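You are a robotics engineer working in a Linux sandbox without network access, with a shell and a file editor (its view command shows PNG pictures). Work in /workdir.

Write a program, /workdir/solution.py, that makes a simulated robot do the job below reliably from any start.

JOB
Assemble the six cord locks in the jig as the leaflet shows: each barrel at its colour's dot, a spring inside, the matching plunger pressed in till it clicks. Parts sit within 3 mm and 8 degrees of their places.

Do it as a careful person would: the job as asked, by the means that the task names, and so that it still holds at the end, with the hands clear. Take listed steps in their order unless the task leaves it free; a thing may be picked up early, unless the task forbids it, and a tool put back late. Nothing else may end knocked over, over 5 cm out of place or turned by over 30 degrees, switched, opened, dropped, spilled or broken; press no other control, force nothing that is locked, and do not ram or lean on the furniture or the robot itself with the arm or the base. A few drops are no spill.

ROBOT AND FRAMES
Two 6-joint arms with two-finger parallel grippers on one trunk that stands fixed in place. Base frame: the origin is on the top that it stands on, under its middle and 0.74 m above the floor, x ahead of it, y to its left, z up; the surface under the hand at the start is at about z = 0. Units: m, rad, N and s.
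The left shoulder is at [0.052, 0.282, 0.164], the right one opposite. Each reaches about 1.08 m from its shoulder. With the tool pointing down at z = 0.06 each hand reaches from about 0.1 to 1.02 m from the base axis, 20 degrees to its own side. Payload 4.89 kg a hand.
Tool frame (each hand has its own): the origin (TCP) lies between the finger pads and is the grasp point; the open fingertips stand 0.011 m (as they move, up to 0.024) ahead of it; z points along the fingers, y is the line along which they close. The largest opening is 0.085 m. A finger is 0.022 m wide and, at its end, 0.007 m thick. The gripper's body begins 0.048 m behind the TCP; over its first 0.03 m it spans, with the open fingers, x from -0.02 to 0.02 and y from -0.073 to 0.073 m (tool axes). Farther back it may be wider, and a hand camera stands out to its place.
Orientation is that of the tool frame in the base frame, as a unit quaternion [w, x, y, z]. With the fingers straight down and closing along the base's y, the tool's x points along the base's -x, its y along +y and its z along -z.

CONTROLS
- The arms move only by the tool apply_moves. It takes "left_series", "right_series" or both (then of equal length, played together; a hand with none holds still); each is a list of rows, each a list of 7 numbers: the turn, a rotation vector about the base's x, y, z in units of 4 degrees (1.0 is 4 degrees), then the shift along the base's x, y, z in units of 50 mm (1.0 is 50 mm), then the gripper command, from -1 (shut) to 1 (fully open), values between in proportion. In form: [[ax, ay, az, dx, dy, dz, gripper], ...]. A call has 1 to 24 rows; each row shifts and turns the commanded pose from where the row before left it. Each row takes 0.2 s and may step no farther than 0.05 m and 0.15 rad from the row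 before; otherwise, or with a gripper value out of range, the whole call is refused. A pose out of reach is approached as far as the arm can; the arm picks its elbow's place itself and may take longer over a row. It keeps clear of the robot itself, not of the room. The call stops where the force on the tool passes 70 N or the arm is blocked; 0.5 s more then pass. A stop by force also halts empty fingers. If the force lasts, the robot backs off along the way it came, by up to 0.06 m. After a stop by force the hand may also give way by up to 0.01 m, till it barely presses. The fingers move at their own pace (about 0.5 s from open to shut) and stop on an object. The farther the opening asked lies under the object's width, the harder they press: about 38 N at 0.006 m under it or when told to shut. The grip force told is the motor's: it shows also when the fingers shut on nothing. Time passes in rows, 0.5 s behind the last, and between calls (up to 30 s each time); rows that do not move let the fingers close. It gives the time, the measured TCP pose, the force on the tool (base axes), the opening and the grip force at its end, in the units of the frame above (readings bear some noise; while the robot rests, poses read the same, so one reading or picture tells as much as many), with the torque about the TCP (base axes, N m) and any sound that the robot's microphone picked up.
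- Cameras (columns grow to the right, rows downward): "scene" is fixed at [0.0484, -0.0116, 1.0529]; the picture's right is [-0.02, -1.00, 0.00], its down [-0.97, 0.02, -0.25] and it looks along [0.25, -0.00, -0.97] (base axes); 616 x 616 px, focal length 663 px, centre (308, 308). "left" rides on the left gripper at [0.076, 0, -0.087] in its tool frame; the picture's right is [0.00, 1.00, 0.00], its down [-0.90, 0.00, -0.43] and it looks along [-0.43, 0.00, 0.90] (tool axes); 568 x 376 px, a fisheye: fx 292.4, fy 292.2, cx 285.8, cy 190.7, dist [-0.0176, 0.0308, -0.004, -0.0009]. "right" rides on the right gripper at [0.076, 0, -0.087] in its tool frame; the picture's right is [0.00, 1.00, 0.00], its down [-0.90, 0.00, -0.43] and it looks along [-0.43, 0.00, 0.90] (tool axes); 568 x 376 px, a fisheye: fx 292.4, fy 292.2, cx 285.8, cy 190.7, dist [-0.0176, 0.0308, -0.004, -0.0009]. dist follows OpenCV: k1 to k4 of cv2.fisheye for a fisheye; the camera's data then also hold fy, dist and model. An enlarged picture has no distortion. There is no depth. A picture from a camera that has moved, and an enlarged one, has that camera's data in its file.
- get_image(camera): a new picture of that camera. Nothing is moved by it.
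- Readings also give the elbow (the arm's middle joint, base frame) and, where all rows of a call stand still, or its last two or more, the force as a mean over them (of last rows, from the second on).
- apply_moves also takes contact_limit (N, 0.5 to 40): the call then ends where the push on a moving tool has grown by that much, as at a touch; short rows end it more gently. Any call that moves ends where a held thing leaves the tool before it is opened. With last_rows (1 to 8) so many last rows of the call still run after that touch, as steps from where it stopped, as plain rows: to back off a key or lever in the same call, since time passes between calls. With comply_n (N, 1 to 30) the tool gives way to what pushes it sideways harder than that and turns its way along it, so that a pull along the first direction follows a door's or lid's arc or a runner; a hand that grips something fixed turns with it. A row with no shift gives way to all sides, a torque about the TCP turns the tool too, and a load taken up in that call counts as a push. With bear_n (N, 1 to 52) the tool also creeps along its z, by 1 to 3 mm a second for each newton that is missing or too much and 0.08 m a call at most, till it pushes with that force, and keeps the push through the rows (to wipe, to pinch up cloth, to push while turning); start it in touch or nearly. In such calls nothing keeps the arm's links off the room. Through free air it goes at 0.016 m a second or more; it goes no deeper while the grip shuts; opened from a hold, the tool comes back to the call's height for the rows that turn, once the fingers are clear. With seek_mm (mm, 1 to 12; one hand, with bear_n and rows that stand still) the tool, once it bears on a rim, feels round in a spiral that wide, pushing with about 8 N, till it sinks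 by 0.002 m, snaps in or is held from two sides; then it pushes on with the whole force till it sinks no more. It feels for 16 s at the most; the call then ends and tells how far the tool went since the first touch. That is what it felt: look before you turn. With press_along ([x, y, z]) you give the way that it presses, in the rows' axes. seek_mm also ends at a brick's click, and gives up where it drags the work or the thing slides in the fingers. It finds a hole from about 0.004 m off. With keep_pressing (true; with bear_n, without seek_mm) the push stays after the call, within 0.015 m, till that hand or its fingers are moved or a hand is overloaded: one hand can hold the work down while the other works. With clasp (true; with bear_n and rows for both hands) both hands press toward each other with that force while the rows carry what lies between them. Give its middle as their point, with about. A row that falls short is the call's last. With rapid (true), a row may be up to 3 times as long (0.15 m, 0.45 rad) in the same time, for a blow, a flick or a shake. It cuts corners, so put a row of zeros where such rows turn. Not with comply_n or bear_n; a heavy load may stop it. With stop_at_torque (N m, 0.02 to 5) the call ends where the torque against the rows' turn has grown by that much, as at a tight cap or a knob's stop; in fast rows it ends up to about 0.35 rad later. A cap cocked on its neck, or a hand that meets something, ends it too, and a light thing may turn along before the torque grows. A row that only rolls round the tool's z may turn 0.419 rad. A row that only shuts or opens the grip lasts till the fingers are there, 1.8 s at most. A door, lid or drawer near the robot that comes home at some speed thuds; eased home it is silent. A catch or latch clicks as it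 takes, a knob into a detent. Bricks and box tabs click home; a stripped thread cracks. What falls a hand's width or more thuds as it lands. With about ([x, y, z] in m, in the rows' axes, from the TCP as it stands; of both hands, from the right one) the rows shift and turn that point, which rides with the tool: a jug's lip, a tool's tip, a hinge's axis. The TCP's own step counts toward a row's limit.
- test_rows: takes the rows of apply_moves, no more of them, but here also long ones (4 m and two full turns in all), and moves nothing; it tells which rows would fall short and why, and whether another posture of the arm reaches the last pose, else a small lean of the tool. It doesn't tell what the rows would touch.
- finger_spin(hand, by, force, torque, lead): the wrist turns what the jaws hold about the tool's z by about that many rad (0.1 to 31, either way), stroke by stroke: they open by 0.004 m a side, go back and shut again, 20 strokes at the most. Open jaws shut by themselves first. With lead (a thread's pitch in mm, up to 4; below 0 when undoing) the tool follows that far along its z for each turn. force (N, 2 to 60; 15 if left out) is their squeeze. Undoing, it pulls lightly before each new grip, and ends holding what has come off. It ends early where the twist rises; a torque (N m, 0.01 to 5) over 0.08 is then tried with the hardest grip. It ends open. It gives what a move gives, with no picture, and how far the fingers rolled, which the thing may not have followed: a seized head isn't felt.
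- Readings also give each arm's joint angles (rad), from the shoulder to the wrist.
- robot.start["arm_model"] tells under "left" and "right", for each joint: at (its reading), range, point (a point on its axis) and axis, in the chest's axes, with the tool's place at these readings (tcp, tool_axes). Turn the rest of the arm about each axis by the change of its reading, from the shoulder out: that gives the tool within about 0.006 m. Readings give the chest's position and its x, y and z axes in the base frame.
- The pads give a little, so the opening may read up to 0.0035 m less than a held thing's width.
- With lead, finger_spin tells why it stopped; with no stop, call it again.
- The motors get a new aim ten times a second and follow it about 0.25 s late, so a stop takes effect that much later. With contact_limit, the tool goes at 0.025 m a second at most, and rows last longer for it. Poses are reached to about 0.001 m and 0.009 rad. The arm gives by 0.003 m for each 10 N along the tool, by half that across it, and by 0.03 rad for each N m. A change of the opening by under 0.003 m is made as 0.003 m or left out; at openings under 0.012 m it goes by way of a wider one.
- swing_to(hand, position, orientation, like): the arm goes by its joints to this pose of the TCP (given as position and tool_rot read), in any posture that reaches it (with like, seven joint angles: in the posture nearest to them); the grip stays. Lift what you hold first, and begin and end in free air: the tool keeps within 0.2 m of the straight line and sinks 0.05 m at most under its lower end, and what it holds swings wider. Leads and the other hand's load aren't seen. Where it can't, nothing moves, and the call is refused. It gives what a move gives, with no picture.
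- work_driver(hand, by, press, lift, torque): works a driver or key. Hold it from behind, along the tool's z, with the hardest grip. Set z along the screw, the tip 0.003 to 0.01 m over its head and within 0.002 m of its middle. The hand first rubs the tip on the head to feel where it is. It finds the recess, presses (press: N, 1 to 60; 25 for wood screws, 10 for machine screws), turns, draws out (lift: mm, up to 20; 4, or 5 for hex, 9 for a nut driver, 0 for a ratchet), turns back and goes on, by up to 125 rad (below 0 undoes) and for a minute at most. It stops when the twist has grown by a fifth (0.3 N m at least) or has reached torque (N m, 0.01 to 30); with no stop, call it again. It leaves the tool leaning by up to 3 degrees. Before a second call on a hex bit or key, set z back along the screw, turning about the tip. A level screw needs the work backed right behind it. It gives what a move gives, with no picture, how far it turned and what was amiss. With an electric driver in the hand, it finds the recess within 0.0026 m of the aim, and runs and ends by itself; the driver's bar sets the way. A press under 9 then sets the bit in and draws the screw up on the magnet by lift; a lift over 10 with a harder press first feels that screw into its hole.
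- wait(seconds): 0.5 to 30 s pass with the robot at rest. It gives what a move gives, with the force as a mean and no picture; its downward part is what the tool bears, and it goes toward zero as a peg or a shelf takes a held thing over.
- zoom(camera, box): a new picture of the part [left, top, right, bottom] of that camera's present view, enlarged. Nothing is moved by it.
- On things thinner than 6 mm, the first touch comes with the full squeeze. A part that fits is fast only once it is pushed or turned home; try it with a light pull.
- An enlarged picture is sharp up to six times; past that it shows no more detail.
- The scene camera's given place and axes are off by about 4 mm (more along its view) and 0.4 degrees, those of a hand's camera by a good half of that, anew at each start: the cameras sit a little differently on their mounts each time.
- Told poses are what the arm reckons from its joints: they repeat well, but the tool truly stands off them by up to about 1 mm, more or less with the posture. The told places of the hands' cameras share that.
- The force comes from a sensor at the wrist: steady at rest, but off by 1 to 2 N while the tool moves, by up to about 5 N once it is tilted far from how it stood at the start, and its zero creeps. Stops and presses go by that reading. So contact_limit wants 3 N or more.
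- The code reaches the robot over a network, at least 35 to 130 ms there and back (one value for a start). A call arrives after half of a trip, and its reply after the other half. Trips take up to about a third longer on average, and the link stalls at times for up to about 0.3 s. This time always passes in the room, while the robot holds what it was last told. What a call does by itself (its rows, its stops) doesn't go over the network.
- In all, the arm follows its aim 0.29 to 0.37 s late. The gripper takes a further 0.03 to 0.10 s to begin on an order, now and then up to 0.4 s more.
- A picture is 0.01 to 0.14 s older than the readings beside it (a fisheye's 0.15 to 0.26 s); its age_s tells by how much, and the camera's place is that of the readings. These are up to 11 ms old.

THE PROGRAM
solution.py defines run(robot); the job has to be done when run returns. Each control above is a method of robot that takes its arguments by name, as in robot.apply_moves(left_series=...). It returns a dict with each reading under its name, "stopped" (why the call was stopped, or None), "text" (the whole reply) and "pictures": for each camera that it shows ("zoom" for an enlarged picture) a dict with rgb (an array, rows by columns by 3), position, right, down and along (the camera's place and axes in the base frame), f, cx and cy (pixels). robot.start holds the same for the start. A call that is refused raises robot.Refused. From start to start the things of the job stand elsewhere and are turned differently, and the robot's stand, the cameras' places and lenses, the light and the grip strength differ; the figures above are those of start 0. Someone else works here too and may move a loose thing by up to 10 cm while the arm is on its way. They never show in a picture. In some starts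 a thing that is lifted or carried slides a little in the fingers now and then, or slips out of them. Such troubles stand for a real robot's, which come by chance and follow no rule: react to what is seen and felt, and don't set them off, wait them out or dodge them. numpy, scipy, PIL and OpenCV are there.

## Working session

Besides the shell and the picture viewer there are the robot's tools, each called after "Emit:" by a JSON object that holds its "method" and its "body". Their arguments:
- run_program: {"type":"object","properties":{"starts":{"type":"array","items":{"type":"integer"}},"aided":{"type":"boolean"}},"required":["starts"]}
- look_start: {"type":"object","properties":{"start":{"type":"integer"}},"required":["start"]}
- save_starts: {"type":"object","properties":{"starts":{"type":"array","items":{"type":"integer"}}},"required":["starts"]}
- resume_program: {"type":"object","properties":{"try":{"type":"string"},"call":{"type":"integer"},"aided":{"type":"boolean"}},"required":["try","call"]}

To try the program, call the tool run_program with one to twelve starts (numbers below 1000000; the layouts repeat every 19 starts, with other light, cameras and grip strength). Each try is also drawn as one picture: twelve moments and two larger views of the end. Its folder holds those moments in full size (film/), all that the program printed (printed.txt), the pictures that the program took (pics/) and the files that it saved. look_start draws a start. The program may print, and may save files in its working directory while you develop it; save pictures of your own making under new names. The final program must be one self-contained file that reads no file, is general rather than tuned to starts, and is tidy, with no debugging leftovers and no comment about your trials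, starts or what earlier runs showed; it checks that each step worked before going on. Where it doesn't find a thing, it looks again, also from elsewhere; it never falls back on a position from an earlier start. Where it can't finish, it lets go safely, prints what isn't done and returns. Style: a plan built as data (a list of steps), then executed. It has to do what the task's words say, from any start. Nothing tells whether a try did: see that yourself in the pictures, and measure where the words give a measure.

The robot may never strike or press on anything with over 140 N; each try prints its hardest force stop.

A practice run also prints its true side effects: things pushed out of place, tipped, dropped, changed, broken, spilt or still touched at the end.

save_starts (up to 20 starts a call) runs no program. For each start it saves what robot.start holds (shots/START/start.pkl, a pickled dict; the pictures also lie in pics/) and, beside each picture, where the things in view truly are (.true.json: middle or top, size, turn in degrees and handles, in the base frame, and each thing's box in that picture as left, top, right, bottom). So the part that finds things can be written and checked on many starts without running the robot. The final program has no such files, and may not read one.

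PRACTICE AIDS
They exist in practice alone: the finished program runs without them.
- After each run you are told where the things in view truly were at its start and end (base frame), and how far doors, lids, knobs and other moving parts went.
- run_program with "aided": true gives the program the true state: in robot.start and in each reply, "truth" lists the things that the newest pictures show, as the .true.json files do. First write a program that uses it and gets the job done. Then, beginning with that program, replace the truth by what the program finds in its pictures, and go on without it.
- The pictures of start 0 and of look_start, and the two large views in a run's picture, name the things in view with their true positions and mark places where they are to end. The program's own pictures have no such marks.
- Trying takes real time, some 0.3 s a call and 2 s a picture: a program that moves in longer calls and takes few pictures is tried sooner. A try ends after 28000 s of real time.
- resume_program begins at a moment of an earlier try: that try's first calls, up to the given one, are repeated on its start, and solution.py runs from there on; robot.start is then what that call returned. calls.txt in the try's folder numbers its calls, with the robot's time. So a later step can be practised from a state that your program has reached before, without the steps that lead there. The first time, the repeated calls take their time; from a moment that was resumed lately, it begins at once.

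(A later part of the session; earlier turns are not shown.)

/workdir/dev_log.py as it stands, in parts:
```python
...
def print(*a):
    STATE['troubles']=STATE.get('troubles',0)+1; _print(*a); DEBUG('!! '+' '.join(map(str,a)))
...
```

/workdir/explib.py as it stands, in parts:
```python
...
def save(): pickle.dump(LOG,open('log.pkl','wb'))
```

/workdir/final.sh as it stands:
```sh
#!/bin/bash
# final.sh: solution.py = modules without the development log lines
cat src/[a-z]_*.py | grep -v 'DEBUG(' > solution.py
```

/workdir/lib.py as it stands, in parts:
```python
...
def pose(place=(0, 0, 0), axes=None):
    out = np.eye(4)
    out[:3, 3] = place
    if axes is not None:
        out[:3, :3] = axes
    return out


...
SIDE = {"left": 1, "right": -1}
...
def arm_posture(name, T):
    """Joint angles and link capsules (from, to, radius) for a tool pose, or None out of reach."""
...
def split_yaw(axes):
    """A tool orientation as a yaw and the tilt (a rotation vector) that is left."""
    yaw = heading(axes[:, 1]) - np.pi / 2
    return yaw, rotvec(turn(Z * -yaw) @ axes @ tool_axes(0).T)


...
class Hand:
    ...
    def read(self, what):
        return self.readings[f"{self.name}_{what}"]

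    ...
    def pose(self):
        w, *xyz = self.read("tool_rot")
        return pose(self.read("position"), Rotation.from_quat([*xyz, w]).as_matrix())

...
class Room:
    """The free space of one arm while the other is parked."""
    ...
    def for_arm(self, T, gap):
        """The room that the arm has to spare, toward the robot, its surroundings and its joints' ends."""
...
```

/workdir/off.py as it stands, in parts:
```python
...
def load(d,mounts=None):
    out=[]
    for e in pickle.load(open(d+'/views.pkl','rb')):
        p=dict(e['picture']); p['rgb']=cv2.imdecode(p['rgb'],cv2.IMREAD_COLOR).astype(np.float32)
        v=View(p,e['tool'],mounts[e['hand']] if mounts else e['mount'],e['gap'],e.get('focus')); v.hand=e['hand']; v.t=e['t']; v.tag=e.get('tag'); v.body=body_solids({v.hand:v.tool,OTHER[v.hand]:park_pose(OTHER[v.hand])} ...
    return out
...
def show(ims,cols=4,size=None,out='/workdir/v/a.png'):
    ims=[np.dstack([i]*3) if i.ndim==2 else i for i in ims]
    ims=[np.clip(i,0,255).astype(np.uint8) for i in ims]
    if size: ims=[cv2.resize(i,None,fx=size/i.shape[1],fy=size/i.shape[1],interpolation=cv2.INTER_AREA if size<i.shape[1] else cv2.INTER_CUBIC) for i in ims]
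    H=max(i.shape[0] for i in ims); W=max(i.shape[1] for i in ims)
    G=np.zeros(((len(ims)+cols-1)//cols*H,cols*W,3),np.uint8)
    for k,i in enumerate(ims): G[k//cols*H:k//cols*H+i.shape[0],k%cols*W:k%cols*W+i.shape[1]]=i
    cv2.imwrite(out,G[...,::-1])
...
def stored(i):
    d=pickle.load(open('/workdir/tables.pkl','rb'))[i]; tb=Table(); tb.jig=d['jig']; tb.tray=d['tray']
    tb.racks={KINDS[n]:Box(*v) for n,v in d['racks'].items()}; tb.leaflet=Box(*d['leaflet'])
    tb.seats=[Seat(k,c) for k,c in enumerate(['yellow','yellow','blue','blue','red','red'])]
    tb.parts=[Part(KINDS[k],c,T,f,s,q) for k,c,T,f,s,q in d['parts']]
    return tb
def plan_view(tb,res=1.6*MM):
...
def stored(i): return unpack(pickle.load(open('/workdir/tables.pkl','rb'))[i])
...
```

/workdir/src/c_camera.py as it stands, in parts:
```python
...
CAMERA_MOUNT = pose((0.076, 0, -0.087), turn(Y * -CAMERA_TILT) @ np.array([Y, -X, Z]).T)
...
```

```bash
cd /workdir && cat src/d_motion.py src/j_work.py | head -420
```

```text
# ---------------------------------------------------------------- moving the hands

ROW_SHIFT, ROW_TURN, MOST_ROWS = 0.05, 4 * DEG, 24
STRIDE, SWIVEL = 0.04, 0.14


def split_yaw(axes):
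    """A tool orientation as a yaw and the tilt (a rotation vector) that is left."""
    yaw = heading(axes[:, 1]) - np.pi / 2
    return yaw, rotvec(turn(Z * -yaw) @ axes @ tool_axes(0).T)


def line(a, b, laps=0, stride=STRIDE):
    """Poses from a (left out) to b, a row apart; the yaw goes so many laps the long way round."""
    (yaw, tilt), (end_yaw, end_tilt) = split_yaw(a[:3, :3]), split_yaw(b[:3, :3])
    spin = wrap(end_yaw - yaw) + 2 * np.pi * laps
    step = b[:3, 3] - a[:3, 3]
    count = int(max(np.linalg.norm(step) / stride, np.hypot(spin, np.linalg.norm(end_tilt - tilt)) / SWIVEL)) + 1
    return [pose(a[:3, 3] + s * step, turn(Z * (yaw + s * spin)) @ turn(tilt + s * (end_tilt - tilt)) @ tool_axes(0))
            for s in np.arange(1, count + 1) / count]


class Hand:
    """One arm with its gripper and camera.  It reports where it is when a snap is heard."""

    def __init__(self, robot, name, readings, report_snap):
        self.robot, self.name, self.readings, self.report_snap = robot, name, readings, report_snap
        self.lens = robot.start["pictures"][name]
        self.mount, self.mount_share, self.gains = CAMERA_MOUNT, 0.0, np.ones(3, np.float32)
        self.aim = self.pose
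        self.asked = FULL_GAP
        self.rested = True
        self.adrift = False     # after a push, the commanded pose is not known till the next free move

    def read(self, what):
        return self.readings[f"{self.name}_{what}"]

    @property
    def pose(self):
        w, *xyz = self.read("tool_rot")
        return pose(self.read("position"), Rotation.from_quat([*xyz, w]).as_matrix())

    @property
    def gap(self):
        return self.read("finger_gap")

    def take_in(self, reply):
        self.readings.update(reply)
        if "snap" in str(reply.get("heard")):
            self.report_snap(self.read("position"))
        return reply["stopped"]

    def send(self, rows, **options):
        """Plays the rows; returns why they were stopped, if they were."""
        grip = float(np.clip(2 * self.asked / FULL_GAP - 1, -1, 1))
        series = [[*map(float, row), grip] for row in rows]
        self.rested = False
        return self.take_in(self.robot.apply_moves(**{f"{self.name}_series": series}, **options))

    def follow(self, poses, **options):
        """Goes through the poses, or as far as it gets; returns why it was stopped, if it was."""
        for first in range(0, len(poses), MOST_ROWS):
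            rows, aim = [], self.aim
            for T in poses[first:first + MOST_ROWS]:
                # The robot takes three decimals; what is rounded off goes into the next row.
                row = np.round([*rotvec(T[:3, :3] @ aim[:3, :3].T) / ROW_TURN, *(T[:3, 3] - aim[:3, 3]) / ROW_SHIFT], 3)
                aim = pose(aim[:3, 3] + row[3:] * ROW_SHIFT, turn(row[:3] * ROW_TURN) @ aim[:3, :3])
                rows.append(row)
            stopped = self.send(rows, **options)
            if stopped or self.adrift or not self.is_at(aim):
                self.rest()
            astray = stopped or not self.is_at(aim)
            if astray and not stopped and not self.adrift: DEBUG(f'SHORT {self.name} aim {aim[:3, 3] * 1000} {DESC(aim)} is {self.pose[:3, 3] * 1000} {DESC(self.pose)} J {np.round(self.read("joint angles"), 2).tolist()}')
            self.aim = self.pose if astray or self.adrift else aim
            self.adrift = "contact_limit" in options and bool(stopped or self.adrift)
            if astray:
                return stopped

    def is_at(self, T):
        error = inverse(T) @ self.pose
        return np.linalg.norm(error[:3, 3]) < 3 * MM and np.linalg.norm(rotvec(error[:3, :3])) < 2 * DEG

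    def move(self, T, stride=STRIDE, **options):
        return self.follow(line(self.aim, T, stride=stride), **options)

    def bear(self, force, rows, twist=0.0, **options):
        """Pushes straight down with this force while it twists."""
        self.send([[0, 0, twist / rows / ROW_TURN, 0, 0, 0]] * rows, bear_n=force, press_along=[0, 0, -1], **options)
        self.aim, self.adrift = self.pose, True

    def grip(self, gap):
        if gap != self.asked:
            self.asked = gap
            self.send([[0] * 6])

    def rest(self):
        if not self.rested:
            self.take_in(self.robot.wait(seconds=0.5))
            self.rested = True

    def blind_view(self, tool=None):
        """What the camera would cover from this pose, without a picture taken."""
        return View(self.lens, self.pose if tool is None else tool, self.mount, self.gap)

    def look(self, points=None):
        """A picture: the whole of it, or enlarged to hold these points."""
        self.rest()
        if points is None:
            picture = self.robot.get_image(camera=self.name)["pictures"][self.name]
        else:
            view = self.blind_view()
            pixels = view.project(points)
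            half = np.clip(np.ptp(pixels, axis=0).max() / 2, view.size[0] / 12, view.size[1] / 2 - 1)
            middle = np.clip((pixels.min(0) + pixels.max(0)) / 2, half, view.size - half)
            box = [int(v) for v in (*(middle - half), *(middle + half))]
            picture = self.robot.zoom(camera=self.name, box=box)["pictures"]["zoom"]
        told = Rotation.from_matrix(np.c_[picture["right"], picture["down"], picture["along"]]).as_matrix()
        tool = pose(self.read("position"), told @ CAMERA_MOUNT[:3, :3].T)
        drift = inverse(self.aim) @ tool
        self.aim = self.aim @ pose(drift[:3, 3] / 2, turn(rotvec(drift[:3, :3]) / 2))
        picture = dict(picture, rgb=picture["rgb"] * self.gains)
        return View(picture, tool, self.mount, self.gap, None if points is None else np.mean(points, 0))


def viewpoint(point, yaw, slant, distance):
    """The tool pose whose camera sees the point clear of the fingers, this far off the plumb line."""
    off_axis = 13 * DEG
    axes = tool_axes(yaw, off_axis - slant)
    sight = axes @ [-np.sin(off_axis), 0, np.cos(off_axis)]
    return pose(point - distance * sight - axes @ CAMERA_MOUNT[:3, 3], axes)


def park_pose(name, inward=0.0):
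    """High above the table, the shoulder turned inward by this angle."""
    azimuth = -SIDE[name] * inward
    return pose(arm_base(name) + turn(Z * azimuth) @ [0.32, -SIDE[name] * ARM_OFFSET, 0.58], tool_axes(azimuth))


# ---------------------------------------------------------------- the hands at work

SQUEEZE = {BARREL: 4.5 * MM, SPRING: 3 * MM, PLUNGER: 6 * MM}
TOUCH, FEEL, PRESSES = 4, 8, (20, 35, 50)
TWISTS = np.array([6, -6, 12, -12, 18, -18, 0]) * DEG
MOST_SHORT, MOST_SKEW = 2.5 * MM, 3.5 * DEG


class Bench:
    """Both hands and what they know of the table.  One works while the other is parked."""

    def __init__(self, robot):
        readings = dict(robot.start)
        self.table = Table()
        self.hands = {name: Hand(robot, name, readings, self.table.note_snap) for name in SIDE}
        self.hand = self.hands["right"]
        self.load = self.grasp = None
        self.failed = []            # tool poses at which a grasp went wrong
        self.empty = []             # places where a part seemed to be and was not
        self.given_up = Counter()   # parts that a whole search did not find
        self.count = Counter()

    # -- moving and looking

    def use(self, name):
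        if name != self.hand.name:
            self.park()
            self.hand = self.hands[name]

    def park(self):
        self.travel(park_pose(self.hand.name))

    def travel(self, T):
        hand, load = self.hand, None
        if self.load:
            load = np.c_[carry(self.grasp.held, Box(pose(), self.load.kind.half).corners()), np.full(8, 2 * MM)]
        for _ in range(2):
            route = Room(self.table, hand.name).route(hand.aim, T, hand.gap, load)
            if not route or hand.follow(route) or hand.is_at(T):
                break
        self.check_grip()
        if not hand.is_at(T):
            if posture := arm_posture(hand.name, T):
                self.table.barred[hand.name].append(posture[0])
            raise Trouble("the arm fell short" if route else "there is no free way for the arm")

    def lower(self, T):
        """Comes down gently to the pose, or till something is felt; returns how far above the pose that is."""
        self.hand.move(T, stride=3 * MM, contact_limit=TOUCH)
        self.hand.rest()
        self.check_grip()
        return self.hand.pose[2, 3] - T[2, 3]

    def lower_to(self, level):
        return self.lower(shifted(self.hand.aim, (level - self.hand.aim[2, 3]) * Z))

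    def lift(self, height=HOVER):
        self.hand.move(shifted(self.hand.aim, height * Z))
        self.check_grip()

    def check_grip(self):
        hand = self.hand
        if self.load and (hand.read("finger_force") < 12 or abs(hand.gap - self.grasp.width) > 1.2 * MM): DEBUG(f'weak gap {hand.gap * 1000:.1f} asked {hand.asked * 1000:.1f} F {hand.read("finger_force")}')
        if self.load and hand.read("finger_force") < 4 and hand.gap < hand.asked + MM:
            self.load = None
            raise Trouble("it is not in the fingers")
        if self.load and abs(hand.gap - self.grasp.width) > 3 * MM:
            self.grasp.width = hand.gap
            raise Trouble("it has turned in the fingers")

    def look(self, points=None):
        view = self.hand.look(points)
        view.body = body_solids({name: hand.pose for name, hand in self.hands.items()})
        return view

    def look_at(self, points, slants, distances, **wishes):
        point, slants = np.mean(points, 0), np.array(slants) * DEG
        name, T = vantage(self.table, self.hands, self.hand.name, point, slants, distances, **wishes)
        self.use(name)
        self.travel(T)
        return self.look(points)

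    def vary(self, what, *choices):
        """The next of these choices, so that a repeated look is from elsewhere."""
        self.count[what] += 1
        return choices[(self.count[what] - 1) % len(choices)]

    # -- finding things

    def get_ready(self):
        """Parks the hands, calibrates their cameras, and finds the leaflet that stands in their way."""
        inward, views = self.vary("park", 0, 0.3, -0.2), []
        for hand in self.hands.values():
            hand.grip(FULL_GAP)
            hand.move(shifted(hand.aim, max(0, 0.43 - hand.aim[2, 3]) * Z))
            hand.move(park_pose(hand.name, inward))
        for hand in self.hands.values():
            hand.gains *= white_balance(hand.look())
            mount, share = measure_mount(hand.look(carry(hand.pose, [[0, 0.06, 0.012], [0, -0.06, 0.012]])))
            DEBUG(f'gains {hand.gains * 100} mount {(mount - CAMERA_MOUNT)[:3, 3] * 1000} {share:.2f}')
            if share > hand.mount_share:
                hand.mount, hand.mount_share = mount, share
            views.append(hand.look())
        for hand in self.hands.values():
            hand.move(park_pose(hand.name))
        if min(hand.mount_share for hand in self.hands.values()) < 0.6 and self.count["park"] < 3:
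            raise Trouble("the fingers do not show well")
        self.table.find_leaflet(views)

    def tile(self, x, y, half, **how):
        return self.look_at(np.array([[x + dx, y + dy, 0] for dx, dy in product((-half, half), repeat=2)]), **how)

    def survey(self):
        """Looks over the whole table and notes afresh what lies where."""
        table, views, aside = self.table, [], self.vary("survey", 0, 0.04, -0.04)
        for k, y in enumerate((-0.46, -0.23, 0.0, 0.21, 0.42)[::-SIDE[self.hand.name]]):
            for x, slant in ((0.15, -15), (0.43, 12))[::1 if k % 2 else -1]:
                with suppress(Trouble):
                    views.append(self.tile(x, y + aside, 0.15, slants=[slant, 0], distances=[0.47, 0.55], yaw=0))
        if table.jig is None:
            rough = table.find_jig(views)
            view = self.look_at(carry(rough, 1.15 * DOTS), [0, 12], [0.26, 0.33], yaw=heading(rough[:3, 0]))
            dots = [seat.dot(view, behind_fingers(view)) for seat in table.seats]
            jig, share = fit(rough, dots, [4 * MM, 4 * MM, 0, 0, 0, 0.03])
            DEBUG(f'jig {(jig - rough)[:3, 3] * 1000} {jig[:3, 3] * 1000} {heading(jig[:3, 0]) / DEG:.1f} {share:.2f}')
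            if share < 0.6:
                raise Trouble("the jig's dots do not show well")
            table.jig = jig
        table.find_racks(views)
        table.find_tray(views)
        table.parts = []
        for view in views:
            table.notice(view)
        DEBUG(f'survey {len(views)} views {len(table.parts)} parts racks {len(table.racks)} tray {table.tray is not None} lacking {dict(self.lacking())}')

    def candidates(self):
        return [part for part in self.table.parts if sum(apart(part.place, place) < 0.01 for place in self.empty) < 2]

    def lacking(self):
        """How many parts of each colour are nowhere known."""
        return Counter(colour for _, colour in self.table.wanted()) - Counter(part.colour for part in self.candidates())

    def search(self):
        """Looks for the parts that are lacking: over the table, into the seats, then closely and from all sides."""
        table, near = self.table, self.hand.aim[:3, 3]
        self.survey()
        for seat in sorted(table.seats, key=lambda seat: apart(seat.frame(table.jig, BARREL)[:3, 3], near)):
            if seat.due and seat.colour_of(seat.due) in self.lacking():
                self.note(seat, len(seat.holds))
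        places = np.array(list(product(np.arange(0.06, 0.62, 0.17), np.arange(-0.6, 0.7, 0.17), [0])))
        places = sorted(places[table.covers(places)], key=lambda place: apart(place, near))
        rounds = ((places[:6], 0.1, (5, 25, -25)), (table.grey_places(), 0.055, (5,)), (places[6:], 0.1, (5, 25, -25)))
        for some, half, slants in rounds:
            for slant, (x, y, _) in product(slants, some):
                if not self.lacking() - self.given_up:
                    return
                DEBUG(f'search {x:.2f} {y:.2f} for {dict(self.lacking())}')
                with suppress(Trouble):
                    yaw = heading((x + 0.2, y)) if slant > 5 else 0
                    table.notice(self.tile(x, y, half, slants=[slant, 0], distances=[0.34, 0.45, 0.55], yaw=yaw))
        self.given_up = self.lacking()
        self.count["vain search"] += 1

    def inspect(self, part, again=True):
        """Looks at a part from two sides, again if it was off their middle, and notes how it lies."""
        look = partial(self.look_at, around(part.place, 0.018), [25, -25, 12, 35, -35, 0], [0.21, 0.27, 0.35, 0.45])
        first = look()
        second = look(aspect=lambda toward: crowding(np.linalg.norm(toward - unit(first.eye - part.place)), 0.2, 0.7))
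        found = identify(self.table, part, [first, second])
        DEBUG(f'inspect {part} -> {found} {found.place * 1000} axis {found.pose[:3, 2] * 10} x {found.pose[:3, 0] * 10} q {found.quality:.2f}')
        self.table.parts.remove(part)
        if found.quality < (0.4 if found.kind is SPRING else 0.6):
            self.empty.append(part.place)
            raise Trouble(f"the {part} is not where it seemed to be")
        self.table.parts.append(found)
        if again and apart(found.place, part.place) > 9 * MM:
            return self.inspect(found, again=False)
        if found.kind is BARREL:
            self.find_open_end(found)
        return found

    def find_open_end(self, barrel):
        """Turns what is known of a barrel so that its top is its open end."""
        flip = pose(axes=turn(X * np.pi))
        for _ in range(2):
            end, slants = barrel.pose[:3, 2], [0, 12] if barrel.upright else [50, -50, 38, -38]
            with suppress(Trouble):
                view = self.look_at(around(barrel.place + 0.013 * end, 0.014), slants, [0.2, 0.27, 0.35],
                                    yaw=heading(end), aspect=lambda toward: crowding(toward @ end, 0.5, 0.6))
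                barrel.pose = barrel.pose if is_hollow(view, barrel) else barrel.pose @ flip
                return
            barrel.pose = barrel.pose @ flip

    def mishaps(self, part):
        """How often something went wrong near this part."""
        return sum(apart(place, part.place) < 0.03 for place in self.empty + [T[:3, 3] for T in self.failed])

    def choose(self, seat):
        """The part to move for this seat, well located: one that lies in the way, else the surest that suits."""
        kind, colour = seat.due, seat.colour_of(seat.due)
        for part in self.candidates():
            if apart(part.place, seat.frame(self.table.jig, kind)[:3, 3]) < 0.022:
                return self.inspect(part)
        while parts := [p for p in self.candidates() if p.colour == colour and (p.kind is kind or not p.sure)]:
            part = min(parts, key=lambda p: (p.kind is not kind, self.mishaps(p), not p.sure, -p.quality))
            part = part if part.sure and not self.mishaps(part) else self.inspect(part)
            if part.kind is kind:
                return part
        if self.count["vain search"] < 2:
            self.given_up, self.empty = Counter(), []
            self.table.parts = [part for part in self.table.parts if part.colour != colour]
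        raise Trouble(f"no {colour} {kind.name} is to be found")

    def look_into(self, seat, turned):
        points = around(seat.frame(self.table.jig, BARREL)[:3, 3] + 0.015 * Z, 0.013)
        return self.look_at(points, [0], [0.18, 0.24, 0.32], yaw=split_yaw(self.hand.aim[:3, :3])[0] + turned)

    def note(self, seat, expected):
        """Looks into a seat and notes what it holds; returns whether that is the expected number of parts."""
        for turned in (0, np.pi / 2):
            kinds, poses = seat_content(self.table, seat, self.look_into(seat, turned))
            seat.cocked = kinds is None and seat.due is PLUNGER
            if kinds is not None and (len(kinds) >= expected or turned):
                seat.holds, seat.clicked = kinds, seat.clicked and PLUNGER in kinds
                seat.seen.update(poses)
                return len(kinds) == expected
        return False

    # -- handling parts

    def reach_for(self, part, grasp):
        """Brings the open fingers round the part as a last look shows it; returns that part and the pose aimed at."""
        self.failed.append(grasp.tool)
        self.use(grasp.hand)
        self.hand.grip(grasp.opening)
        up = unit(Z - grasp.tool[2, 1] * grasp.tool[:3, 1])
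        self.travel(shifted(grasp.tool, HOVER * up))
        seen = refit(self.table, part, self.look(around(part.place, 0.018)))
        DEBUG(f'refit {(seen.place - part.place) * 1000} {rotvec(seen.pose[:3, :3] @ part.pose[:3, :3].T)[2] / DEG:.0f} q {seen.quality:.2f}')
        self.table.parts.remove(part)
        if seen.quality < 0.6:
            self.empty.append(part.place)
            raise Trouble(f"the {part} is no longer there")
        tool = seen.pose @ inverse(part.pose) @ grasp.tool
        self.hand.move(shifted(tool, 0.6 * HOVER * up))
        short = self.lower(tool)
        if short > 1.5 * MM:
            self.table.parts.append(replace(seen, sure=False))
            raise Trouble(f"the fingers met something {short / MM:.0f} mm too early")
        return seen, tool

    def pick(self, part, grasp):
        seen, tool = self.reach_for(part, grasp)
        self.hand.grip(grasp.width - SQUEEZE[part.kind])
        self.hand.rest()
        off_aim = (inverse(self.hand.pose) @ tool)[:3, 3] * [1, 0, 1]
        self.load, self.grasp = seen, replace(grasp, held=shifted(grasp.held, off_aim))
        DEBUG(f'grip gap {self.hand.gap * 1000:.1f} of {grasp.width * 1000:.1f} F {self.hand.read("finger_force")} off {off_aim * 1000}')
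        self.check_grip()
        self.lift()
        self.failed.pop()

    def let_go(self):
        self.load = None
        self.hand.grip(self.grasp.width + 8 * MM)
        self.lift()

    def lay_down(self, goal):
        """Lays the load on the table in this pose."""
        tool = goal @ inverse(self.grasp.held)
        self.travel(shifted(tool, HOVER * Z))
        self.lower(shifted(tool, -0.5 * MM * Z))
        part = replace(self.load, pose=goal, floor=0.0, sure=False)
        self.let_go()
        self.table.parts.append(part)

    def line_up(self, seat):
        """Measures the load and the seat in one view; returns the tool pose that brings them together."""
        grasp = self.grasp
        self.travel(shifted(grasp.goal @ inverse(grasp.held), HOVER * Z))
```

```bash
cd /workdir && sed -n 283,530p src/j_work.py; tail -25 runs/044_start207/calls.txt | cut -c1-260; ls runs/044_start207/pics | tail; cat off.py
```

```text
        view = self.look(np.vstack([around((self.hand.pose @ grasp.held)[:3, 3], 0.016),
                                    around(grasp.goal[:3, 3] * [1, 1, 0] + 0.02 * Z, 0.024)]))
        held, share = in_fingers(self.table, self.load, grasp.held, view)
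        DEBUG(f'held {(held - grasp.held)[:3, 3] * 1000} {rotvec(held[:3, :3] @ grasp.held[:3, :3].T) / DEG} share {share:.2f}')
        if share > 0.5:
            grasp.held = held
        load = replace(self.load, pose=view.tool @ grasp.held, floor=0.0)
        shift = seat_in_view(self.table, seat, view, load.solids())
        DEBUG(f'seat {shift * 1000}')
        return shifted(grasp.goal, shift) @ inverse(grasp.held)

    def twist_in(self, level):
        """Turns the load to and fro under a light push till it sinks; returns the tool's height over the level."""
        hand, room = self.hand, Room(self.table, self.hand.name)
        start, turned = hand.pose, 0.0
        axis = (start @ self.grasp.held)[:3, 3]
        for angle in TWISTS:
            T = pose(axis, turn(Z * angle)) @ shifted(start, -axis)
            if room.for_fingers(T, hand.gap) > MM and room.for_arm(T, hand.gap) > -0.01:
                rows = 3 + int(abs(angle - turned) / (3 * DEG))
                hand.bear(FEEL, rows, angle - turned, about=(axis - hand.pose[:3, 3]).tolist())
                turned = angle
                self.check_grip()
                DEBUG(f'twist {angle / DEG:.0f} short {(hand.pose[2, 3] - level) * 1000:.1f}')
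                if hand.pose[2, 3] < start[2, 3] - 1.5 * MM and self.lower_to(level) < MOST_SHORT:
                    break
        return hand.pose[2, 3] - level

    def insert(self, seat):
        """Sets the load into the seat.  Where twisting has failed before, the hand also feels round for the mouth."""
        kind, tool = self.load.kind, self.line_up(seat)
        self.hand.move(shifted(tool, (kind.mouth + kind.half[2] + 5 * MM - self.grasp.goal[2, 3]) * Z))
        short = self.lower(tool)
        DEBUG(f'lower short {short * 1000:.1f} of 0 at {(self.hand.pose - tool)[:3, 3] * 1000}')
        if short > MOST_SHORT and not seat.clicked:
            short = self.twist_in(tool[2, 3])
            DEBUG(f'twisted to {(self.hand.pose - tool)[:3, 3] * 1000}')
        if short > MOST_SHORT and not seat.clicked and (spiral := self.vary((seat, kind), 0, 4, 6)):
            self.hand.bear(FEEL, 2, seek_mm=spiral)
            short = self.lower_to(tool[2, 3])
            DEBUG(f'sought at {(self.hand.pose - tool)[:3, 3] * 1000}')
        if short > MOST_SHORT and not seat.clicked:
            self.lift()
            raise Trouble("it does not go in")
        self.let_go()

    def put_aside(self):
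        """Lays the load on a free spot, held as it is."""
        room, gap = Room(self.table, self.hand.name), self.hand.gap
        carried = self.hand.aim @ self.grasp.held
        for spot, yaw in product(free_spots(self.table, carried[:3, 3]), (0, 45, -45, 90, -90, 180)):
            axes = turn(Z * yaw * DEG) @ carried[:3, :3]
            goal = pose(spot + Z * self.load.kind.height(axes), axes)
            tool = goal @ inverse(self.grasp.held)
            if room.arm_cost(tool, gap) < 2 and room.for_fingers(shifted(tool, 5 * MM * Z), gap + 8 * MM) > 3 * MM:
                return self.lay_down(goal)
        raise Trouble("there is no place to lay it down")

    def drag(self, part, pinch):
        """Draws a part that cannot be gripped well into the open, and looks where it has got to."""
        if pinch.cost == np.inf:
            raise Trouble(f"the {part} cannot be reached")
        step = pinch.goal[:3, 3] - part.place
        DEBUG(f'drag {part} {pinch.hand} c{pinch.cost:.1f} {DESC(pinch.tool)} by {step * 1000}')
        self.reach_for(part, pinch)
        self.hand.grip(2 * part.kind.half.min() - 3 * MM)
        self.hand.move(shifted(self.hand.aim, step), stride=3 * MM, contact_limit=FEEL)
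        DEBUG(f'dragged {(self.hand.pose - pinch.tool)[:3, 3] * 1000} {self.hand.read("force")} gap {self.hand.gap}')
        self.hand.grip(pinch.opening)
        self.lift()
        self.table.notice(self.tile(*(part.place + step / 2)[:2], 0.05, slants=[0, 15], distances=[0.25, 0.33]))

    def recover(self):
        """Leaves the hand empty and in free air."""
        for set_down in (self.put_aside, partial(self.lower_to, 0)):
            if self.load:
                with suppress(Trouble, self.hand.robot.Refused):
                    set_down()
        self.load = None
        if self.hand.aim[2, 3] < 0.075:
            self.hand.grip(max(self.hand.asked, self.hand.gap + 8 * MM * (self.hand.read("finger_force") > 1)))
            self.lift(0.08 - self.hand.aim[2, 3])

    # -- the steps of the plan

    def fit_part(self, seat):
        """Brings the part that is due into the seat, or at least to where it is better to take."""
        kind = seat.due
        if self.lacking() - self.given_up:
            self.search()
        if seat.due is not kind:
            return
        if seat.cocked:
            return self.settle(seat)
        part = self.choose(seat)
        planner = Planner(self.table, part, self.hand.name, self.failed)
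        suits = part.kind is kind and part.colour == seat.colour_of(kind)
        grasp = planner.plan(seat) if suits else planner.to_table(seat)
        if grasp.cost == np.inf and not self.mishaps(part):
            self.failed.append(part.pose)
            raise Trouble(f"the {part} cannot be gripped where it lies")
        if grasp.cost == np.inf:
            return self.drag(part, planner.way_out())
        DEBUG(f'{part} for {seat.index} at {part.place * 1000} {grasp.hand} c{grasp.cost:.1f} {DESC(grasp.tool)}>{DESC(grasp.goal @ inverse(grasp.held))} {"" if grasp.direct else "STAGE"}')
        self.pick(part, grasp)
        if not grasp.direct:
            return self.lay_down(grasp.goal)
        self.insert(seat)
        if not self.note(seat, len(seat.holds) + 1):
            raise Trouble("it does not sit in its seat")

    def stand_over(self, tips, yaws, gap):
        """Brings a hand above the pose that puts its fingertips here, at one of the yaws; returns that pose."""
        rooms = {name: Room(self.table, name) for name in SIDE}
        now, options = split_yaw(self.hand.aim[:3, :3])[0], []
        for name, yaw in product(SIDE, yaws):
            tool = pose(tips + tip(gap) * Z, tool_axes(yaw))
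            cost = rooms[name].arm_cost(tool, gap) + hand_cost(name, self.hand.name, tips) + 0.1 * abs(wrap(yaw - now))
            options.append((cost, name, tool))
        _, name, tool = min(options, key=lambda option: option[0])
        self.use(name)
        self.hand.grip(gap)
        self.travel(shifted(tool, (0.07 - tips[2]) * Z))
        return tool

    def touch_plunger(self, seat):
        """Sets the shut fingertips on the plunger."""
        top = seat.frame(self.table.jig, PLUNGER)[:3, 3] + PLUNGER.half[2] * Z
        self.lower(shifted(self.stand_over(top, np.arange(4) * np.pi / 2, 0.0), -3 * MM * Z))

    def settle(self, seat):
        """Rights a cocked plunger with a light push or, if that has not helped, takes it out again."""
        home = seat.frame(self.table.jig, PLUNGER)
        DEBUG('settle')
        if self.vary(seat, True, False):
            self.touch_plunger(seat)
            self.hand.bear(FEEL, 8)
            self.lift()
        else:
            self.lower(self.stand_over(home[:3, 3], heading(home[:3, 0]) + np.array([0, np.pi]), 0.04))
            self.hand.grip(6 * MM)
            if self.hand.gap < 8 * MM:
                seat.holds, seat.cocked = (), False
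                raise Trouble("no plunger stands in the seat")
            self.load = Part(PLUNGER, seat.colour, home)
            self.grasp = Grasp(held=inverse(self.hand.pose) @ home, width=self.hand.gap)
            self.lift()
            self.put_aside()
        self.note(seat, len(KINDS))

    def press(self, seat):
        """Presses the plunger, harder and harder, till it clicks."""
        self.touch_plunger(seat)
        for force in PRESSES:
            if not seat.clicked:
                self.hand.bear(force, 8)
                DEBUG(f'press {seat.index} force {force} {self.hand.read("force")} z {(self.hand.pose[2, 3] - tip(0)) * 1000:.1f} {seat.clicked}')
        self.lift(0.025)
        if not seat.clicked:
            raise Trouble("it did not click")

    def straighten(self, seat, kind):
        """Turns a seated part that stands askew in its play."""
        seen, width = seat.seen[kind], 2 * kind.half[1]
        tips = seen[:3, 3] + (kind.handle[0] - MM) * Z
        tool = self.stand_over(tips, heading(seen[:3, 0]) + np.array([0, np.pi]), width + 8 * MM)
        if self.lower(tool) < 3 * MM:
            # A seated part cannot give way to the first pad that meets it, so the jaws close in small steps.
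            for spare in (4.7 * MM, 1.4 * MM, -2 * MM):
                self.hand.grip(width + spare)
            self.hand.move(pose(tool[:3, 3], turn(Z * -seat.skew(self.table.jig, kind)) @ tool[:3, :3]))
            self.hand.grip(width + 8 * MM)
        self.lift()
        self.note(seat, len(seat.holds))

    def check(self, seat):
        seat.checked = self.note(seat, len(KINDS))
        if not seat.checked:
            raise Trouble("the lock does not show as it should")


# ---------------------------------------------------------------- the plan

MOST_TRIES = 16


@dataclass
class Step:
    """Something to do, the test of whether it is done, and the step that has to be done before."""
    name: str
    action: Callable
    is_done: Callable
    after: object = None
    tries: int = 0

    def is_due(self):
        return self.tries < MOST_TRIES and not self.is_done() and (self.after is None or self.after.is_done())


def make_plan(bench):
    """The steps in the leaflet's order."""
    table = bench.table
    ready = Step("get ready", bench.get_ready, lambda: table.leaflet is not None)
    survey = Step("find the jig and the parts", bench.survey, lambda: table.jig is not None, ready)
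    clear = Step("clear the hands", bench.park, lambda: bench.hand.is_at(park_pose(bench.hand.name)))

    def stages(seat):
        """The steps for one seat, stage by stage."""
        where = f"in seat {seat.index + 1}"

        def fitting(kind, after):
            return Step(f"set the {kind.name} {where}", partial(bench.fit_part, seat),
                        lambda: kind in seat.holds, after)

        def straightening(kind, after):
            return Step(f"straighten the {kind.name} {where}", partial(bench.straighten, seat, kind),
                        lambda: kind in seat.seen and abs(seat.skew(table.jig, kind)) < MOST_SKEW, after)

        barrel = fitting(BARREL, survey)
        spring = fitting(SPRING, barrel)
        plunger = fitting(PLUNGER, spring)
        press = Step(f"press the plunger {where}", partial(bench.press, seat), lambda: seat.clicked, plunger)
        check = Step(f"check the lock {where}", partial(bench.check, seat), lambda: seat.checked, press)
        return ([barrel, straightening(BARREL, barrel)],
                [spring],
                [plunger, straightening(PLUNGER, plunger), press],
                [check])

    work = [step for stage in zip(*map(stages, table.seats)) for steps in stage for step in steps]
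    return [ready, survey, *work, clear]


def run(robot):
    bench = Bench(robot)
    plan = make_plan(bench)
    while step := next(filter(Step.is_due, plan), None):
        step.tries += 1
        try:
            step.action()
        except Exception as trouble:    # whatever went wrong, the hand is made safe before the next attempt
            print(f"{step.name}: {trouble}")
            bench.recover()
    undone = [step.name for step in plan if not step.is_done()]
    print("Not done: " + "; ".join(undone) if undone else "All six cord locks are assembled.")
499 696.5 s apply_moves
500 697.4 s apply_moves
501 698.7 s apply_moves
502 699.8 s wait
503 699.9 s zoom
504 701.2 s apply_moves
505 702.5 s apply_moves
506 704.7 s apply_moves
507 705.9 s wait
508 708.2 s apply_moves
509 710.5 s apply_moves
510 711.5 s apply_moves
511 712.5 s wait
512 713.8 s apply_moves
513 717.6 s apply_moves
514 718.7 s wait
515 718.8 s zoom
516 720.0 s apply_moves
517 721.1 s wait
518 723.8 s apply_moves
519 724.9 s wait
520 725.8 s apply_moves
521 726.7 s apply_moves
522 727.8 s wait
523 729.2 s apply_moves
522_zoom.json
522_zoom.png
534_zoom.json
534_zoom.png
544_zoom.json
544_zoom.png
552_zoom.json
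552_zoom.png
564_zoom.json
564_zoom.png
import os; os.environ['OMP_NUM_THREADS']='1'; os.environ['OPENBLAS_NUM_THREADS']='1'
import glob,pickle,json,time,sys
exec(compile(''.join(open(f).read() for f in sorted(glob.glob('/workdir/src/[a-z]_*.py'))),'lib.py','exec'))
open('/workdir/lib.py','w').write(''.join(open(f).read() for f in sorted(glob.glob('/workdir/src/[a-z]_*.py'))))
np.set_printoptions(precision=3,suppress=True,linewidth=160)
SURVEYS={int(d.split('start')[1])%19:d for d in sorted(glob.glob('/workdir/runs/008_*')+glob.glob('/workdir/runs/009_*')+glob.glob('/workdir/runs/010_*'))}
def load(d,mounts=None):
    out=[]
    for e in pickle.load(open(d+'/views.pkl','rb')):
        p=dict(e['picture']); p['rgb']=cv2.imdecode(p['rgb'],cv2.IMREAD_COLOR).astype(np.float32)
        v=View(p,e['tool'],mounts[e['hand']] if mounts else e['mount'],e['gap'],e.get('focus')); v.hand=e['hand']; v.t=e['t']; v.tag=e.get('tag'); v.body=body_solids({v.hand:v.tool,OTHER[v.hand]:park_pose(OTHER[v.hand])}); out.append(v)
    return out
def remount(v,mount):
    w=View(v.picture,v.tool,mount,v.gap,v.focus); w.hand=v.hand; w.t=v.t; w.tag=v.tag; w.body=v.body; return w
def truth(i):
    seen={}
    for c in ['scene','left','right']:
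        for t in json.load(open(f'/workdir/shots/{i}/pics/000_{c}.true.json'))['things']:
            seen[(t['name'],tuple(t['centre']))]=t
    return list(seen.values())
def show(ims,cols=4,size=None,out='/workdir/v/a.png'):
    ims=[np.dstack([i]*3) if i.ndim==2 else i for i in ims]
    ims=[np.clip(i,0,255).astype(np.uint8) for i in ims]
    if size: ims=[cv2.resize(i,None,fx=size/i.shape[1],fy=size/i.shape[1],interpolation=cv2.INTER_AREA if size<i.shape[1] else cv2.INTER_CUBIC) for i in ims]
    H=max(i.shape[0] for i in ims); W=max(i.shape[1] for i in ims)
    G=np.zeros(((len(ims)+cols-1)//cols*H,cols*W,3),np.uint8)
    for k,i in enumerate(ims): G[k//cols*H:k//cols*H+i.shape[0],k%cols*W:k%cols*W+i.shape[1]]=i
    cv2.imwrite(out,G[...,::-1])
def drawn(v,solids,im=None,col=(0,255,0)):
    im=v.rgb.copy() if im is None else im
    for s in solids:
        h=cv2.convexHull(np.clip(v.project(s),-2e4,2e4).astype(np.float32)); cv2.polylines(im,[np.round(h*8).astype(np.int32)],True,col,1,cv2.LINE_AA,3)
    return im
def label(im,s,at=(4,14),col=(255,0,255)):
    cv2.putText(im,str(s),(int(at[0]),int(at[1])),0,0.45,col,1,cv2.LINE_AA); return im
def load_cal(d):
    V=load(d); M={}
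    for v in V:
        if v.warp is None and v.picture['f']<520 and v.gap>0.08: M[v.hand]=measure_mount(v)[0]
    return [remount(v,M[v.hand]) for v in V]
def old_views(tag,run='runs/006_start15'):
    out=[]
    for e in pickle.load(open(run+'/log.pkl','rb')):
        if e['tag']==tag:
            p=e['pic']; h=e['cam']
            told=Rotation.from_matrix(np.c_[p["right"],p["down"],p["along"]]).as_matrix()
            off={'right':(-4.2,-2.0,4.4),'left':(0.8,1.8,1.3)}[h]; rot={'right':(0.0045,-0.001,0.0017),'left':(0,0,0)}[h]
            m=pose(CAMERA_MOUNT[:3,3]+np.array(off)*MM,CAMERA_MOUNT[:3,:3]@turn(rot))
            out.append(View(p,pose(e['read'][h+'_position'],told@CAMERA_MOUNT[:3,:3].T),m,e['read'][h+'_finger_gap']))
    return out
def ortho(v,T,z,ext,res=0.25*MM):
    xs=np.arange(ext[0],ext[1],res); ys=np.arange(ext[2],ext[3],res)
    P=carry(T,np.stack([*np.meshgrid(xs,ys,indexing='ij'),np.full((len(xs),len(ys)),z)],-1))
    return v.sample(v.rgb,v.project(P))
def surveyed(i):
    A=load_cal(SURVEYS[i]); V=[v for v in A if v.warp is None and v.picture['f']>700]
    tb=Table(); tb.find_leaflet([v for v in A if v.warp is not None]); tb.jig=tb.find_jig(V); tb.find_racks(V); tb.find_tray(V)
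    for v in V: tb.notice(v)
    return tb,A,V
def merged_truth(i):
    out=[]
    for t in truth(i):
        if not any(np.linalg.norm(np.subtract(t['centre'],o['centre']))<0.003 for o in out): out.append(t)
    return out
KINDS={k.name:k for k in (BARREL,SPRING,PLUNGER)}
def stored(i):
    d=pickle.load(open('/workdir/tables.pkl','rb'))[i]; tb=Table(); tb.jig=d['jig']; tb.tray=d['tray']
    tb.racks={KINDS[n]:Box(*v) for n,v in d['racks'].items()}; tb.leaflet=Box(*d['leaflet'])
    tb.seats=[Seat(k,c) for k,c in enumerate(['yellow','yellow','blue','blue','red','red'])]
    tb.parts=[Part(KINDS[k],c,T,f,s,q) for k,c,T,f,s,q in d['parts']]
    return tb
def plan_view(tb,res=1.6*MM):
    im=np.full((int(0.75/res),int(1.2/res),3),235,np.uint8)
    px=lambda p:np.round(np.c_[(0.6-p[:,1])/res,(0.68-p[:,0])/res]).astype(np.int32)
    def poly(p,c): cv2.fillConvexPoly(im,cv2.convexHull(px(p)),c)
    for b in [tb.leaflet]: poly(b.corners(),(255,255,255))
    for b in tb.racks.values(): poly(b.corners(),(200,160,110))
    for b in tb.tray_boxes()[:1]+tb.jig_boxes()[:2]: poly(b.corners(),(160,160,170))
    for b in tb.rings(): poly(b.corners(),(60,60,60))
    for n in SIDE: cv2.circle(im,tuple(px(arm_base(n)[None])[0]),int(0.075/res),(120,170,220),-1)
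    cv2.circle(im,tuple(px(np.zeros((1,3)))[0]),int(0.05/res),(70,70,70),-1)
    for p in tb.parts:
        for s in p.solids(): poly(s,{'red':(220,0,0),'blue':(0,0,220),'yellow':(220,190,0),'steel':(0,150,0)}[p.colour])
    return im
KINDS=(BARREL,SPRING,PLUNGER); KN={k.name:k for k in KINDS}
def DEBUG(s): print(s)
def unpack(d):
    tb=Table(); tb.jig=d['jig']; tb.tray=d['tray']
    tb.racks={KN[n]:Box(*v) for n,v in d['racks'].items()}; tb.leaflet=Box(*d['leaflet']) if d['leaflet'] else None
    tb.seats=[Seat(k,c,tuple(KN[n] for n in h)) for k,(c,h) in enumerate(d.get('seats') or [(c,[]) for c in ['yellow','yellow','blue','blue','red','red']])] 
    tb.parts=[Part(KN[k],c,T,f,s,q) for k,c,T,f,s,q in d['parts']]
    return tb
def stored(i): return unpack(pickle.load(open('/workdir/tables.pkl','rb'))[i])
def loadrun(d):
    d=d if d.startswith('/') or d.startswith('runs') else sorted(glob.glob(f'/workdir/runs/*_start{d}'))[-1]
    V=load(d)
    for v,e in zip(V,pickle.load(open(d+'/views.pkl','rb'))): v.table=unpack(e['table']); v.truth=e['truth']; v.load=e['load']
    return V

def mk(e,gains=1):
    p=dict(e['picture']); p['rgb']=(cv2.imdecode(p['rgb'],cv2.IMREAD_COLOR)*gains).astype(np.float32); v=View(p,e['tool'],e['mount'],e['gap'],e['focus']); v.hand=e['hand']
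    v.body=body_solids({e['hand']:v.tool,OTHER[e['hand']]:park_pose(OTHER[e['hand']])}); return v
def entries(run): return pickle.load(open(f'/workdir/runs/{run}/views.pkl','rb'))
_vinit=View.__init__
def _vnew(self,picture,*a,**k): _vinit(self,picture,*a,**k); self.picture=picture
View.__init__=_vnew
```

```bash
cd /workdir && cat > t32.py <<'E'
exec(open('off.py').read())
import json
for n in (552,564):
    j=json.load(open(f'runs/044_start207/pics/{n}_zoom.json'))
    print(j)
    R=np.c_[j['right'],j['down'],j['along']]
    told=Rotation.from_matrix(R).as_matrix()
    axes=told@CAMERA_MOUNT[:3,:3].T
    T=pose(np.array(j['position'])-axes@CAMERA_MOUNT[:3,3],axes)
    print(T, split_yaw(axes))
    tb=stored(17)
    for name in SIDE:
        p=arm_posture(name,T)
        print(name,p and p[0], Room(tb,name).for_arm(T,0.03))
np.save('v/T207.npy',T)
show([plan_view(tb)],1)
E
python3 t32.py; ls runs/044_start207 runs/044_start207/film
```

```text
{'position': [0.2959, 0.0871, 0.2208], 'right': [1.0, -0.0098, -0.0004], 'down': [-0.0095, -0.9762, 0.2166], 'along': [-0.0025, -0.2166, -0.9763], 'f': 1617.5, 'cx': 282.7, 'cy': 671.2, 'age_s': 0.184}
[[ 0.01   1.     0.002  0.295]
 [ 0.974 -0.01   0.225  0.033]
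 [ 0.225 -0.    -0.974  0.119]
 [ 0.     0.     0.     1.   ]] (np.float64(-1.5806042870185937), array([-0.   ,  0.227, -0.   ]))
left [ 0.811  0.129  2.018  1.982  1.728 -0.757] 0.027
right [0.744 0.093 2.16  2.409 1.406 2.337] 0.027
{'position': [0.2001, -0.3181, 0.192], 'right': [0.8098, 0.5868, -0.0008], 'down': [0.5786, -0.7987, -0.1653], 'along': [-0.0976, 0.1334, -0.9862], 'f': 1661.9, 'cx': 279.7, 'cy': -22.5, 'age_s': 0.162}
[[-0.48   0.81  -0.337  0.207]
 [ 0.663  0.587  0.464 -0.328]
 [ 0.574 -0.001 -0.819  0.077]
 [ 0.     0.     0.     1.   ]] (np.float64(-0.9437350207410085), array([-0.001,  0.611, -0.   ]))
left [1.16  1.302 0.126 0.828 1.447 0.177] 0.008592216525447421
right [-0.712 -0.614  2.658  1.446  1.439  0.191] -0.06146303219283999
runs/044_start207:
calls.txt
film
film.png
pics
printed.txt
solution.py

runs/044_start207/film:
00_0s.png
01_27s.png
02_66s.png
03_91s.png
04_137s.png
05_175s.png
06_246s.png
07_305s.png
08_420s.png
09_522s.png
10_683s.png
11_729s.png
```

View /workdir/runs/044_start207/pics/564_zoom.png

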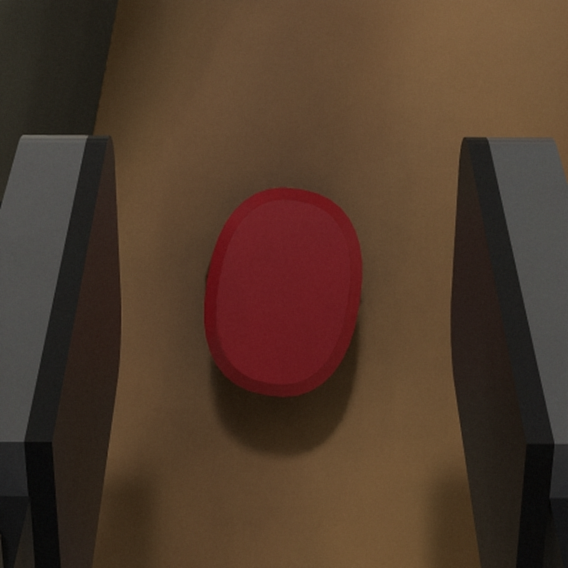

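```bash
cd /workdir && cat > solution.py <<'E'
def run(robot):
    s = robot.start
    for k in s:
        if k not in ("pictures", "arm_model", "text"):
            print(k, s[k])
    print(s.get("text"))
    r = robot.apply_moves(left_series=[[0,0,0,0,0,0.7,-0.4]])
    print(r["text"])
    r = robot.wait(seconds=0.5)
    print(r["text"])
E
```

```text
(no output)
```

Emit:
{"method": "resume_program", "body": {"try": "044_start207", "call": 518}}

```text
start 207: the program ran to its end; ended at 726 s after 2 calls; force stops 0; side effects: none; picture: runs/045_start207/film.png
truly, at the start (base frame, m): red barrel middle [0.267, 0.322, 0.018], turned -82.0 degrees; red barrel middle [0.222, 0.367, 0.018], turned -104.0 degrees; blue barrel middle [0.222, 0.277, 0.018], turned -87.0 degrees; blue barrel middle [0.267, 0.367, 0.018], turned -70.0 degrees; small spring middle [0.201, 0.186, 0.008], turned 102.0 degrees; yellow barrel middle [0.222, 0.322, 0.018], turned -96.0 degrees; small spring middle [0.331, 0.032, 0.008], turned 39.0 degrees; yellow barrel middle [0.267, 0.277, 0.018], turned -79.0 degrees; red plunger middle [0.202, -0.321, 0.017], turned -63.0 degrees; red plunger middle [0.262, -0.341, 0.017], turned -63.0 degrees; blue plunger middle [0.183, -0.126, 0.007], turned 76.0 degrees; blue plunger middle [0.242, -0.301, 0.017], turned -63.0 degrees; yellow plunger middle [0.222, -0.361, 0.017], turned -63.0 degrees; yellow plunger middle [0.394, -0.167, 0.007], turned 161.0 degrees; leaflet middle [0.512, 0.135, 0.133], turned -77.0 degrees; barrel tray middle [0.244, 0.322, 0.006], turned -90.0 degrees
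truly, at the end (base frame, m): red barrel middle [0.295, 0.132, 0.026], turned -90.0 degrees; red barrel middle [0.295, 0.087, 0.026], turned 91.0 degrees; blue barrel middle [0.295, -0.003, 0.026], turned 90.0 degrees; blue barrel middle [0.295, 0.043, 0.026], turned 91.0 degrees; small spring middle [0.296, 0.042, 0.022], turned 88.0 degrees; yellow barrel middle [0.295, -0.093, 0.026], turned 90.0 degrees; small spring middle [0.296, -0.093, 0.022], turned -42.0 degrees; yellow barrel middle [0.295, -0.047, 0.026], turned -89.0 degrees; red plunger middle [0.202, -0.321, 0.017], turned -63.0 degrees; red plunger middle [0.295, 0.087, 0.042], turned -90.0 degrees; yellow plunger middle [0.295, -0.047, 0.042], turned 91.0 degrees; plunger holder middle [0.222, -0.311, 0.008], turned -63.0 degrees; spring holder middle [0.195, 0.02, 0.007], turned -90.0 degrees
0.483, 0.823, 0.151]
left_force: [-1.1, -0.5, -0.2]
left_torque: [0.1, -0.13, -0.1]
left_finger_gap: 0.0269
left_finger_force: 0.1
left_joint angles: [1.178, 1.342, 0.0, 0.096, 0.833, 1.501, 0.098]
left_elbow: [0.212, 0.0352, 0.2601]
right_position: [0.3807, -0.2858, 0.5806]
right_tool_rot: [0.0, 0.001, 1.0, 0.001]
right_force: [0.0, -0.1, 0.9]
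right_torque: [0.03, 0.01, -0.01]
right_finger_gap: 0.0
right_finger_force: 32.7
right_joint angles: [0.0, -0.206, 0.0, 1.11, 0.904, 1.569, 0.002]
right_elbow: [-0.0272, -0.4129, 0.58]
left joints allow a turn about the tool's z of: [3.142, -0.873]
chest position: [-0.0, -0.0003, 0.164]
chest axes: [[1.0, 0.0, 0.0], [0.0, 1.0, 0.0], [0.0, 0.0, 1.0]]
head pan, tilt: [0.117, 1.058]
t: 724.7
left_position: [0.2057, -0.3259, 0.079]
left_tool_rot: [-0.258, 0.483, 0.824, 0.148]
left_force: [-1.6, -0.4, -0.3]
left_torque: [0.09, -0.18, -0.14]
left_finger_gap: 0.0269
left_finger_force: 0.0
left_joint angles: [1.178, 1.342, 0.0, 0.037, 0.778, 1.501, 0.094]
left_elbow: [0.212, 0.0352, 0.2601]
left hand out of reach, approached as far as the arm can: row 1 (row 1: joint 3 at its end (1 is at the shoulder); short by 0.012 m and 0.0 rad)
right_position: [0.3807, -0.2858, 0.5806]
right_tool_rot: [0.0, 0.001, 1.0, 0.001]
right_force: [-0.3, 0.3, 1.0]
right_torque: [-0.03, -0.04, -0.01]
right_finger_gap: 0.0
right_finger_force: 33.2
right_joint angles: [0.0, -0.206, 0.0, 1.11, 0.904, 1.569, 0.002]
right_elbow: [-0.0272, -0.4129, 0.58]
left joints allow a turn about the tool's z of: [3.142, -2.967]
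chest position: [-0.0, -0.0003, 0.164]
chest axes: [[1.0, 0.0, 0.0], [0.0, 1.0, 0.0], [0.0, 0.0, 1.0]]
head pan, tilt: [0.117, 1.058]
t: 725.8
left_position: [0.2056, -0.3257, 0.0788]
left_tool_rot: [-0.258, 0.483, 0.823, 0.149]
left_force: [-1.5, -0.4, -0.6]
left_mean force: [-1.44, -0.33, -0.55]
left_torque: [0.12, -0.16, -0.13]
left_finger_gap: 0.0269
left_finger_force: 0.0
left_joint angles: [1.178, 1.342, 0.0, 0.037, 0.778, 1.499, 0.094]
left_elbow: [0.212, 0.0352, 0.2601]
right_position: [0.3807, -0.2858, 0.5806]
right_tool_rot: [0.0, 0.001, 1.0, 0.001]
right_force: [0.0, 0.2, 0.6]
right_mean force: [-0.07, 0.29, 0.87]
right_torque: [-0.02, 0.0, -0.01]
right_finger_gap: 0.0
right_finger_force: 33.3
right_joint angles: [0.0, -0.206, 0.0, 1.11, 0.904, 1.569, 0.002]
right_elbow: [-0.0272, -0.4129, 0.58]
chest position: [-0.0, -0.0003, 0.164]
chest axes: [[1.0, 0.0, 0.0], [0.0, 1.0, 0.0], [0.0, 0.0, 1.0]]
head pan, tilt: [0.117, 1.058]
```

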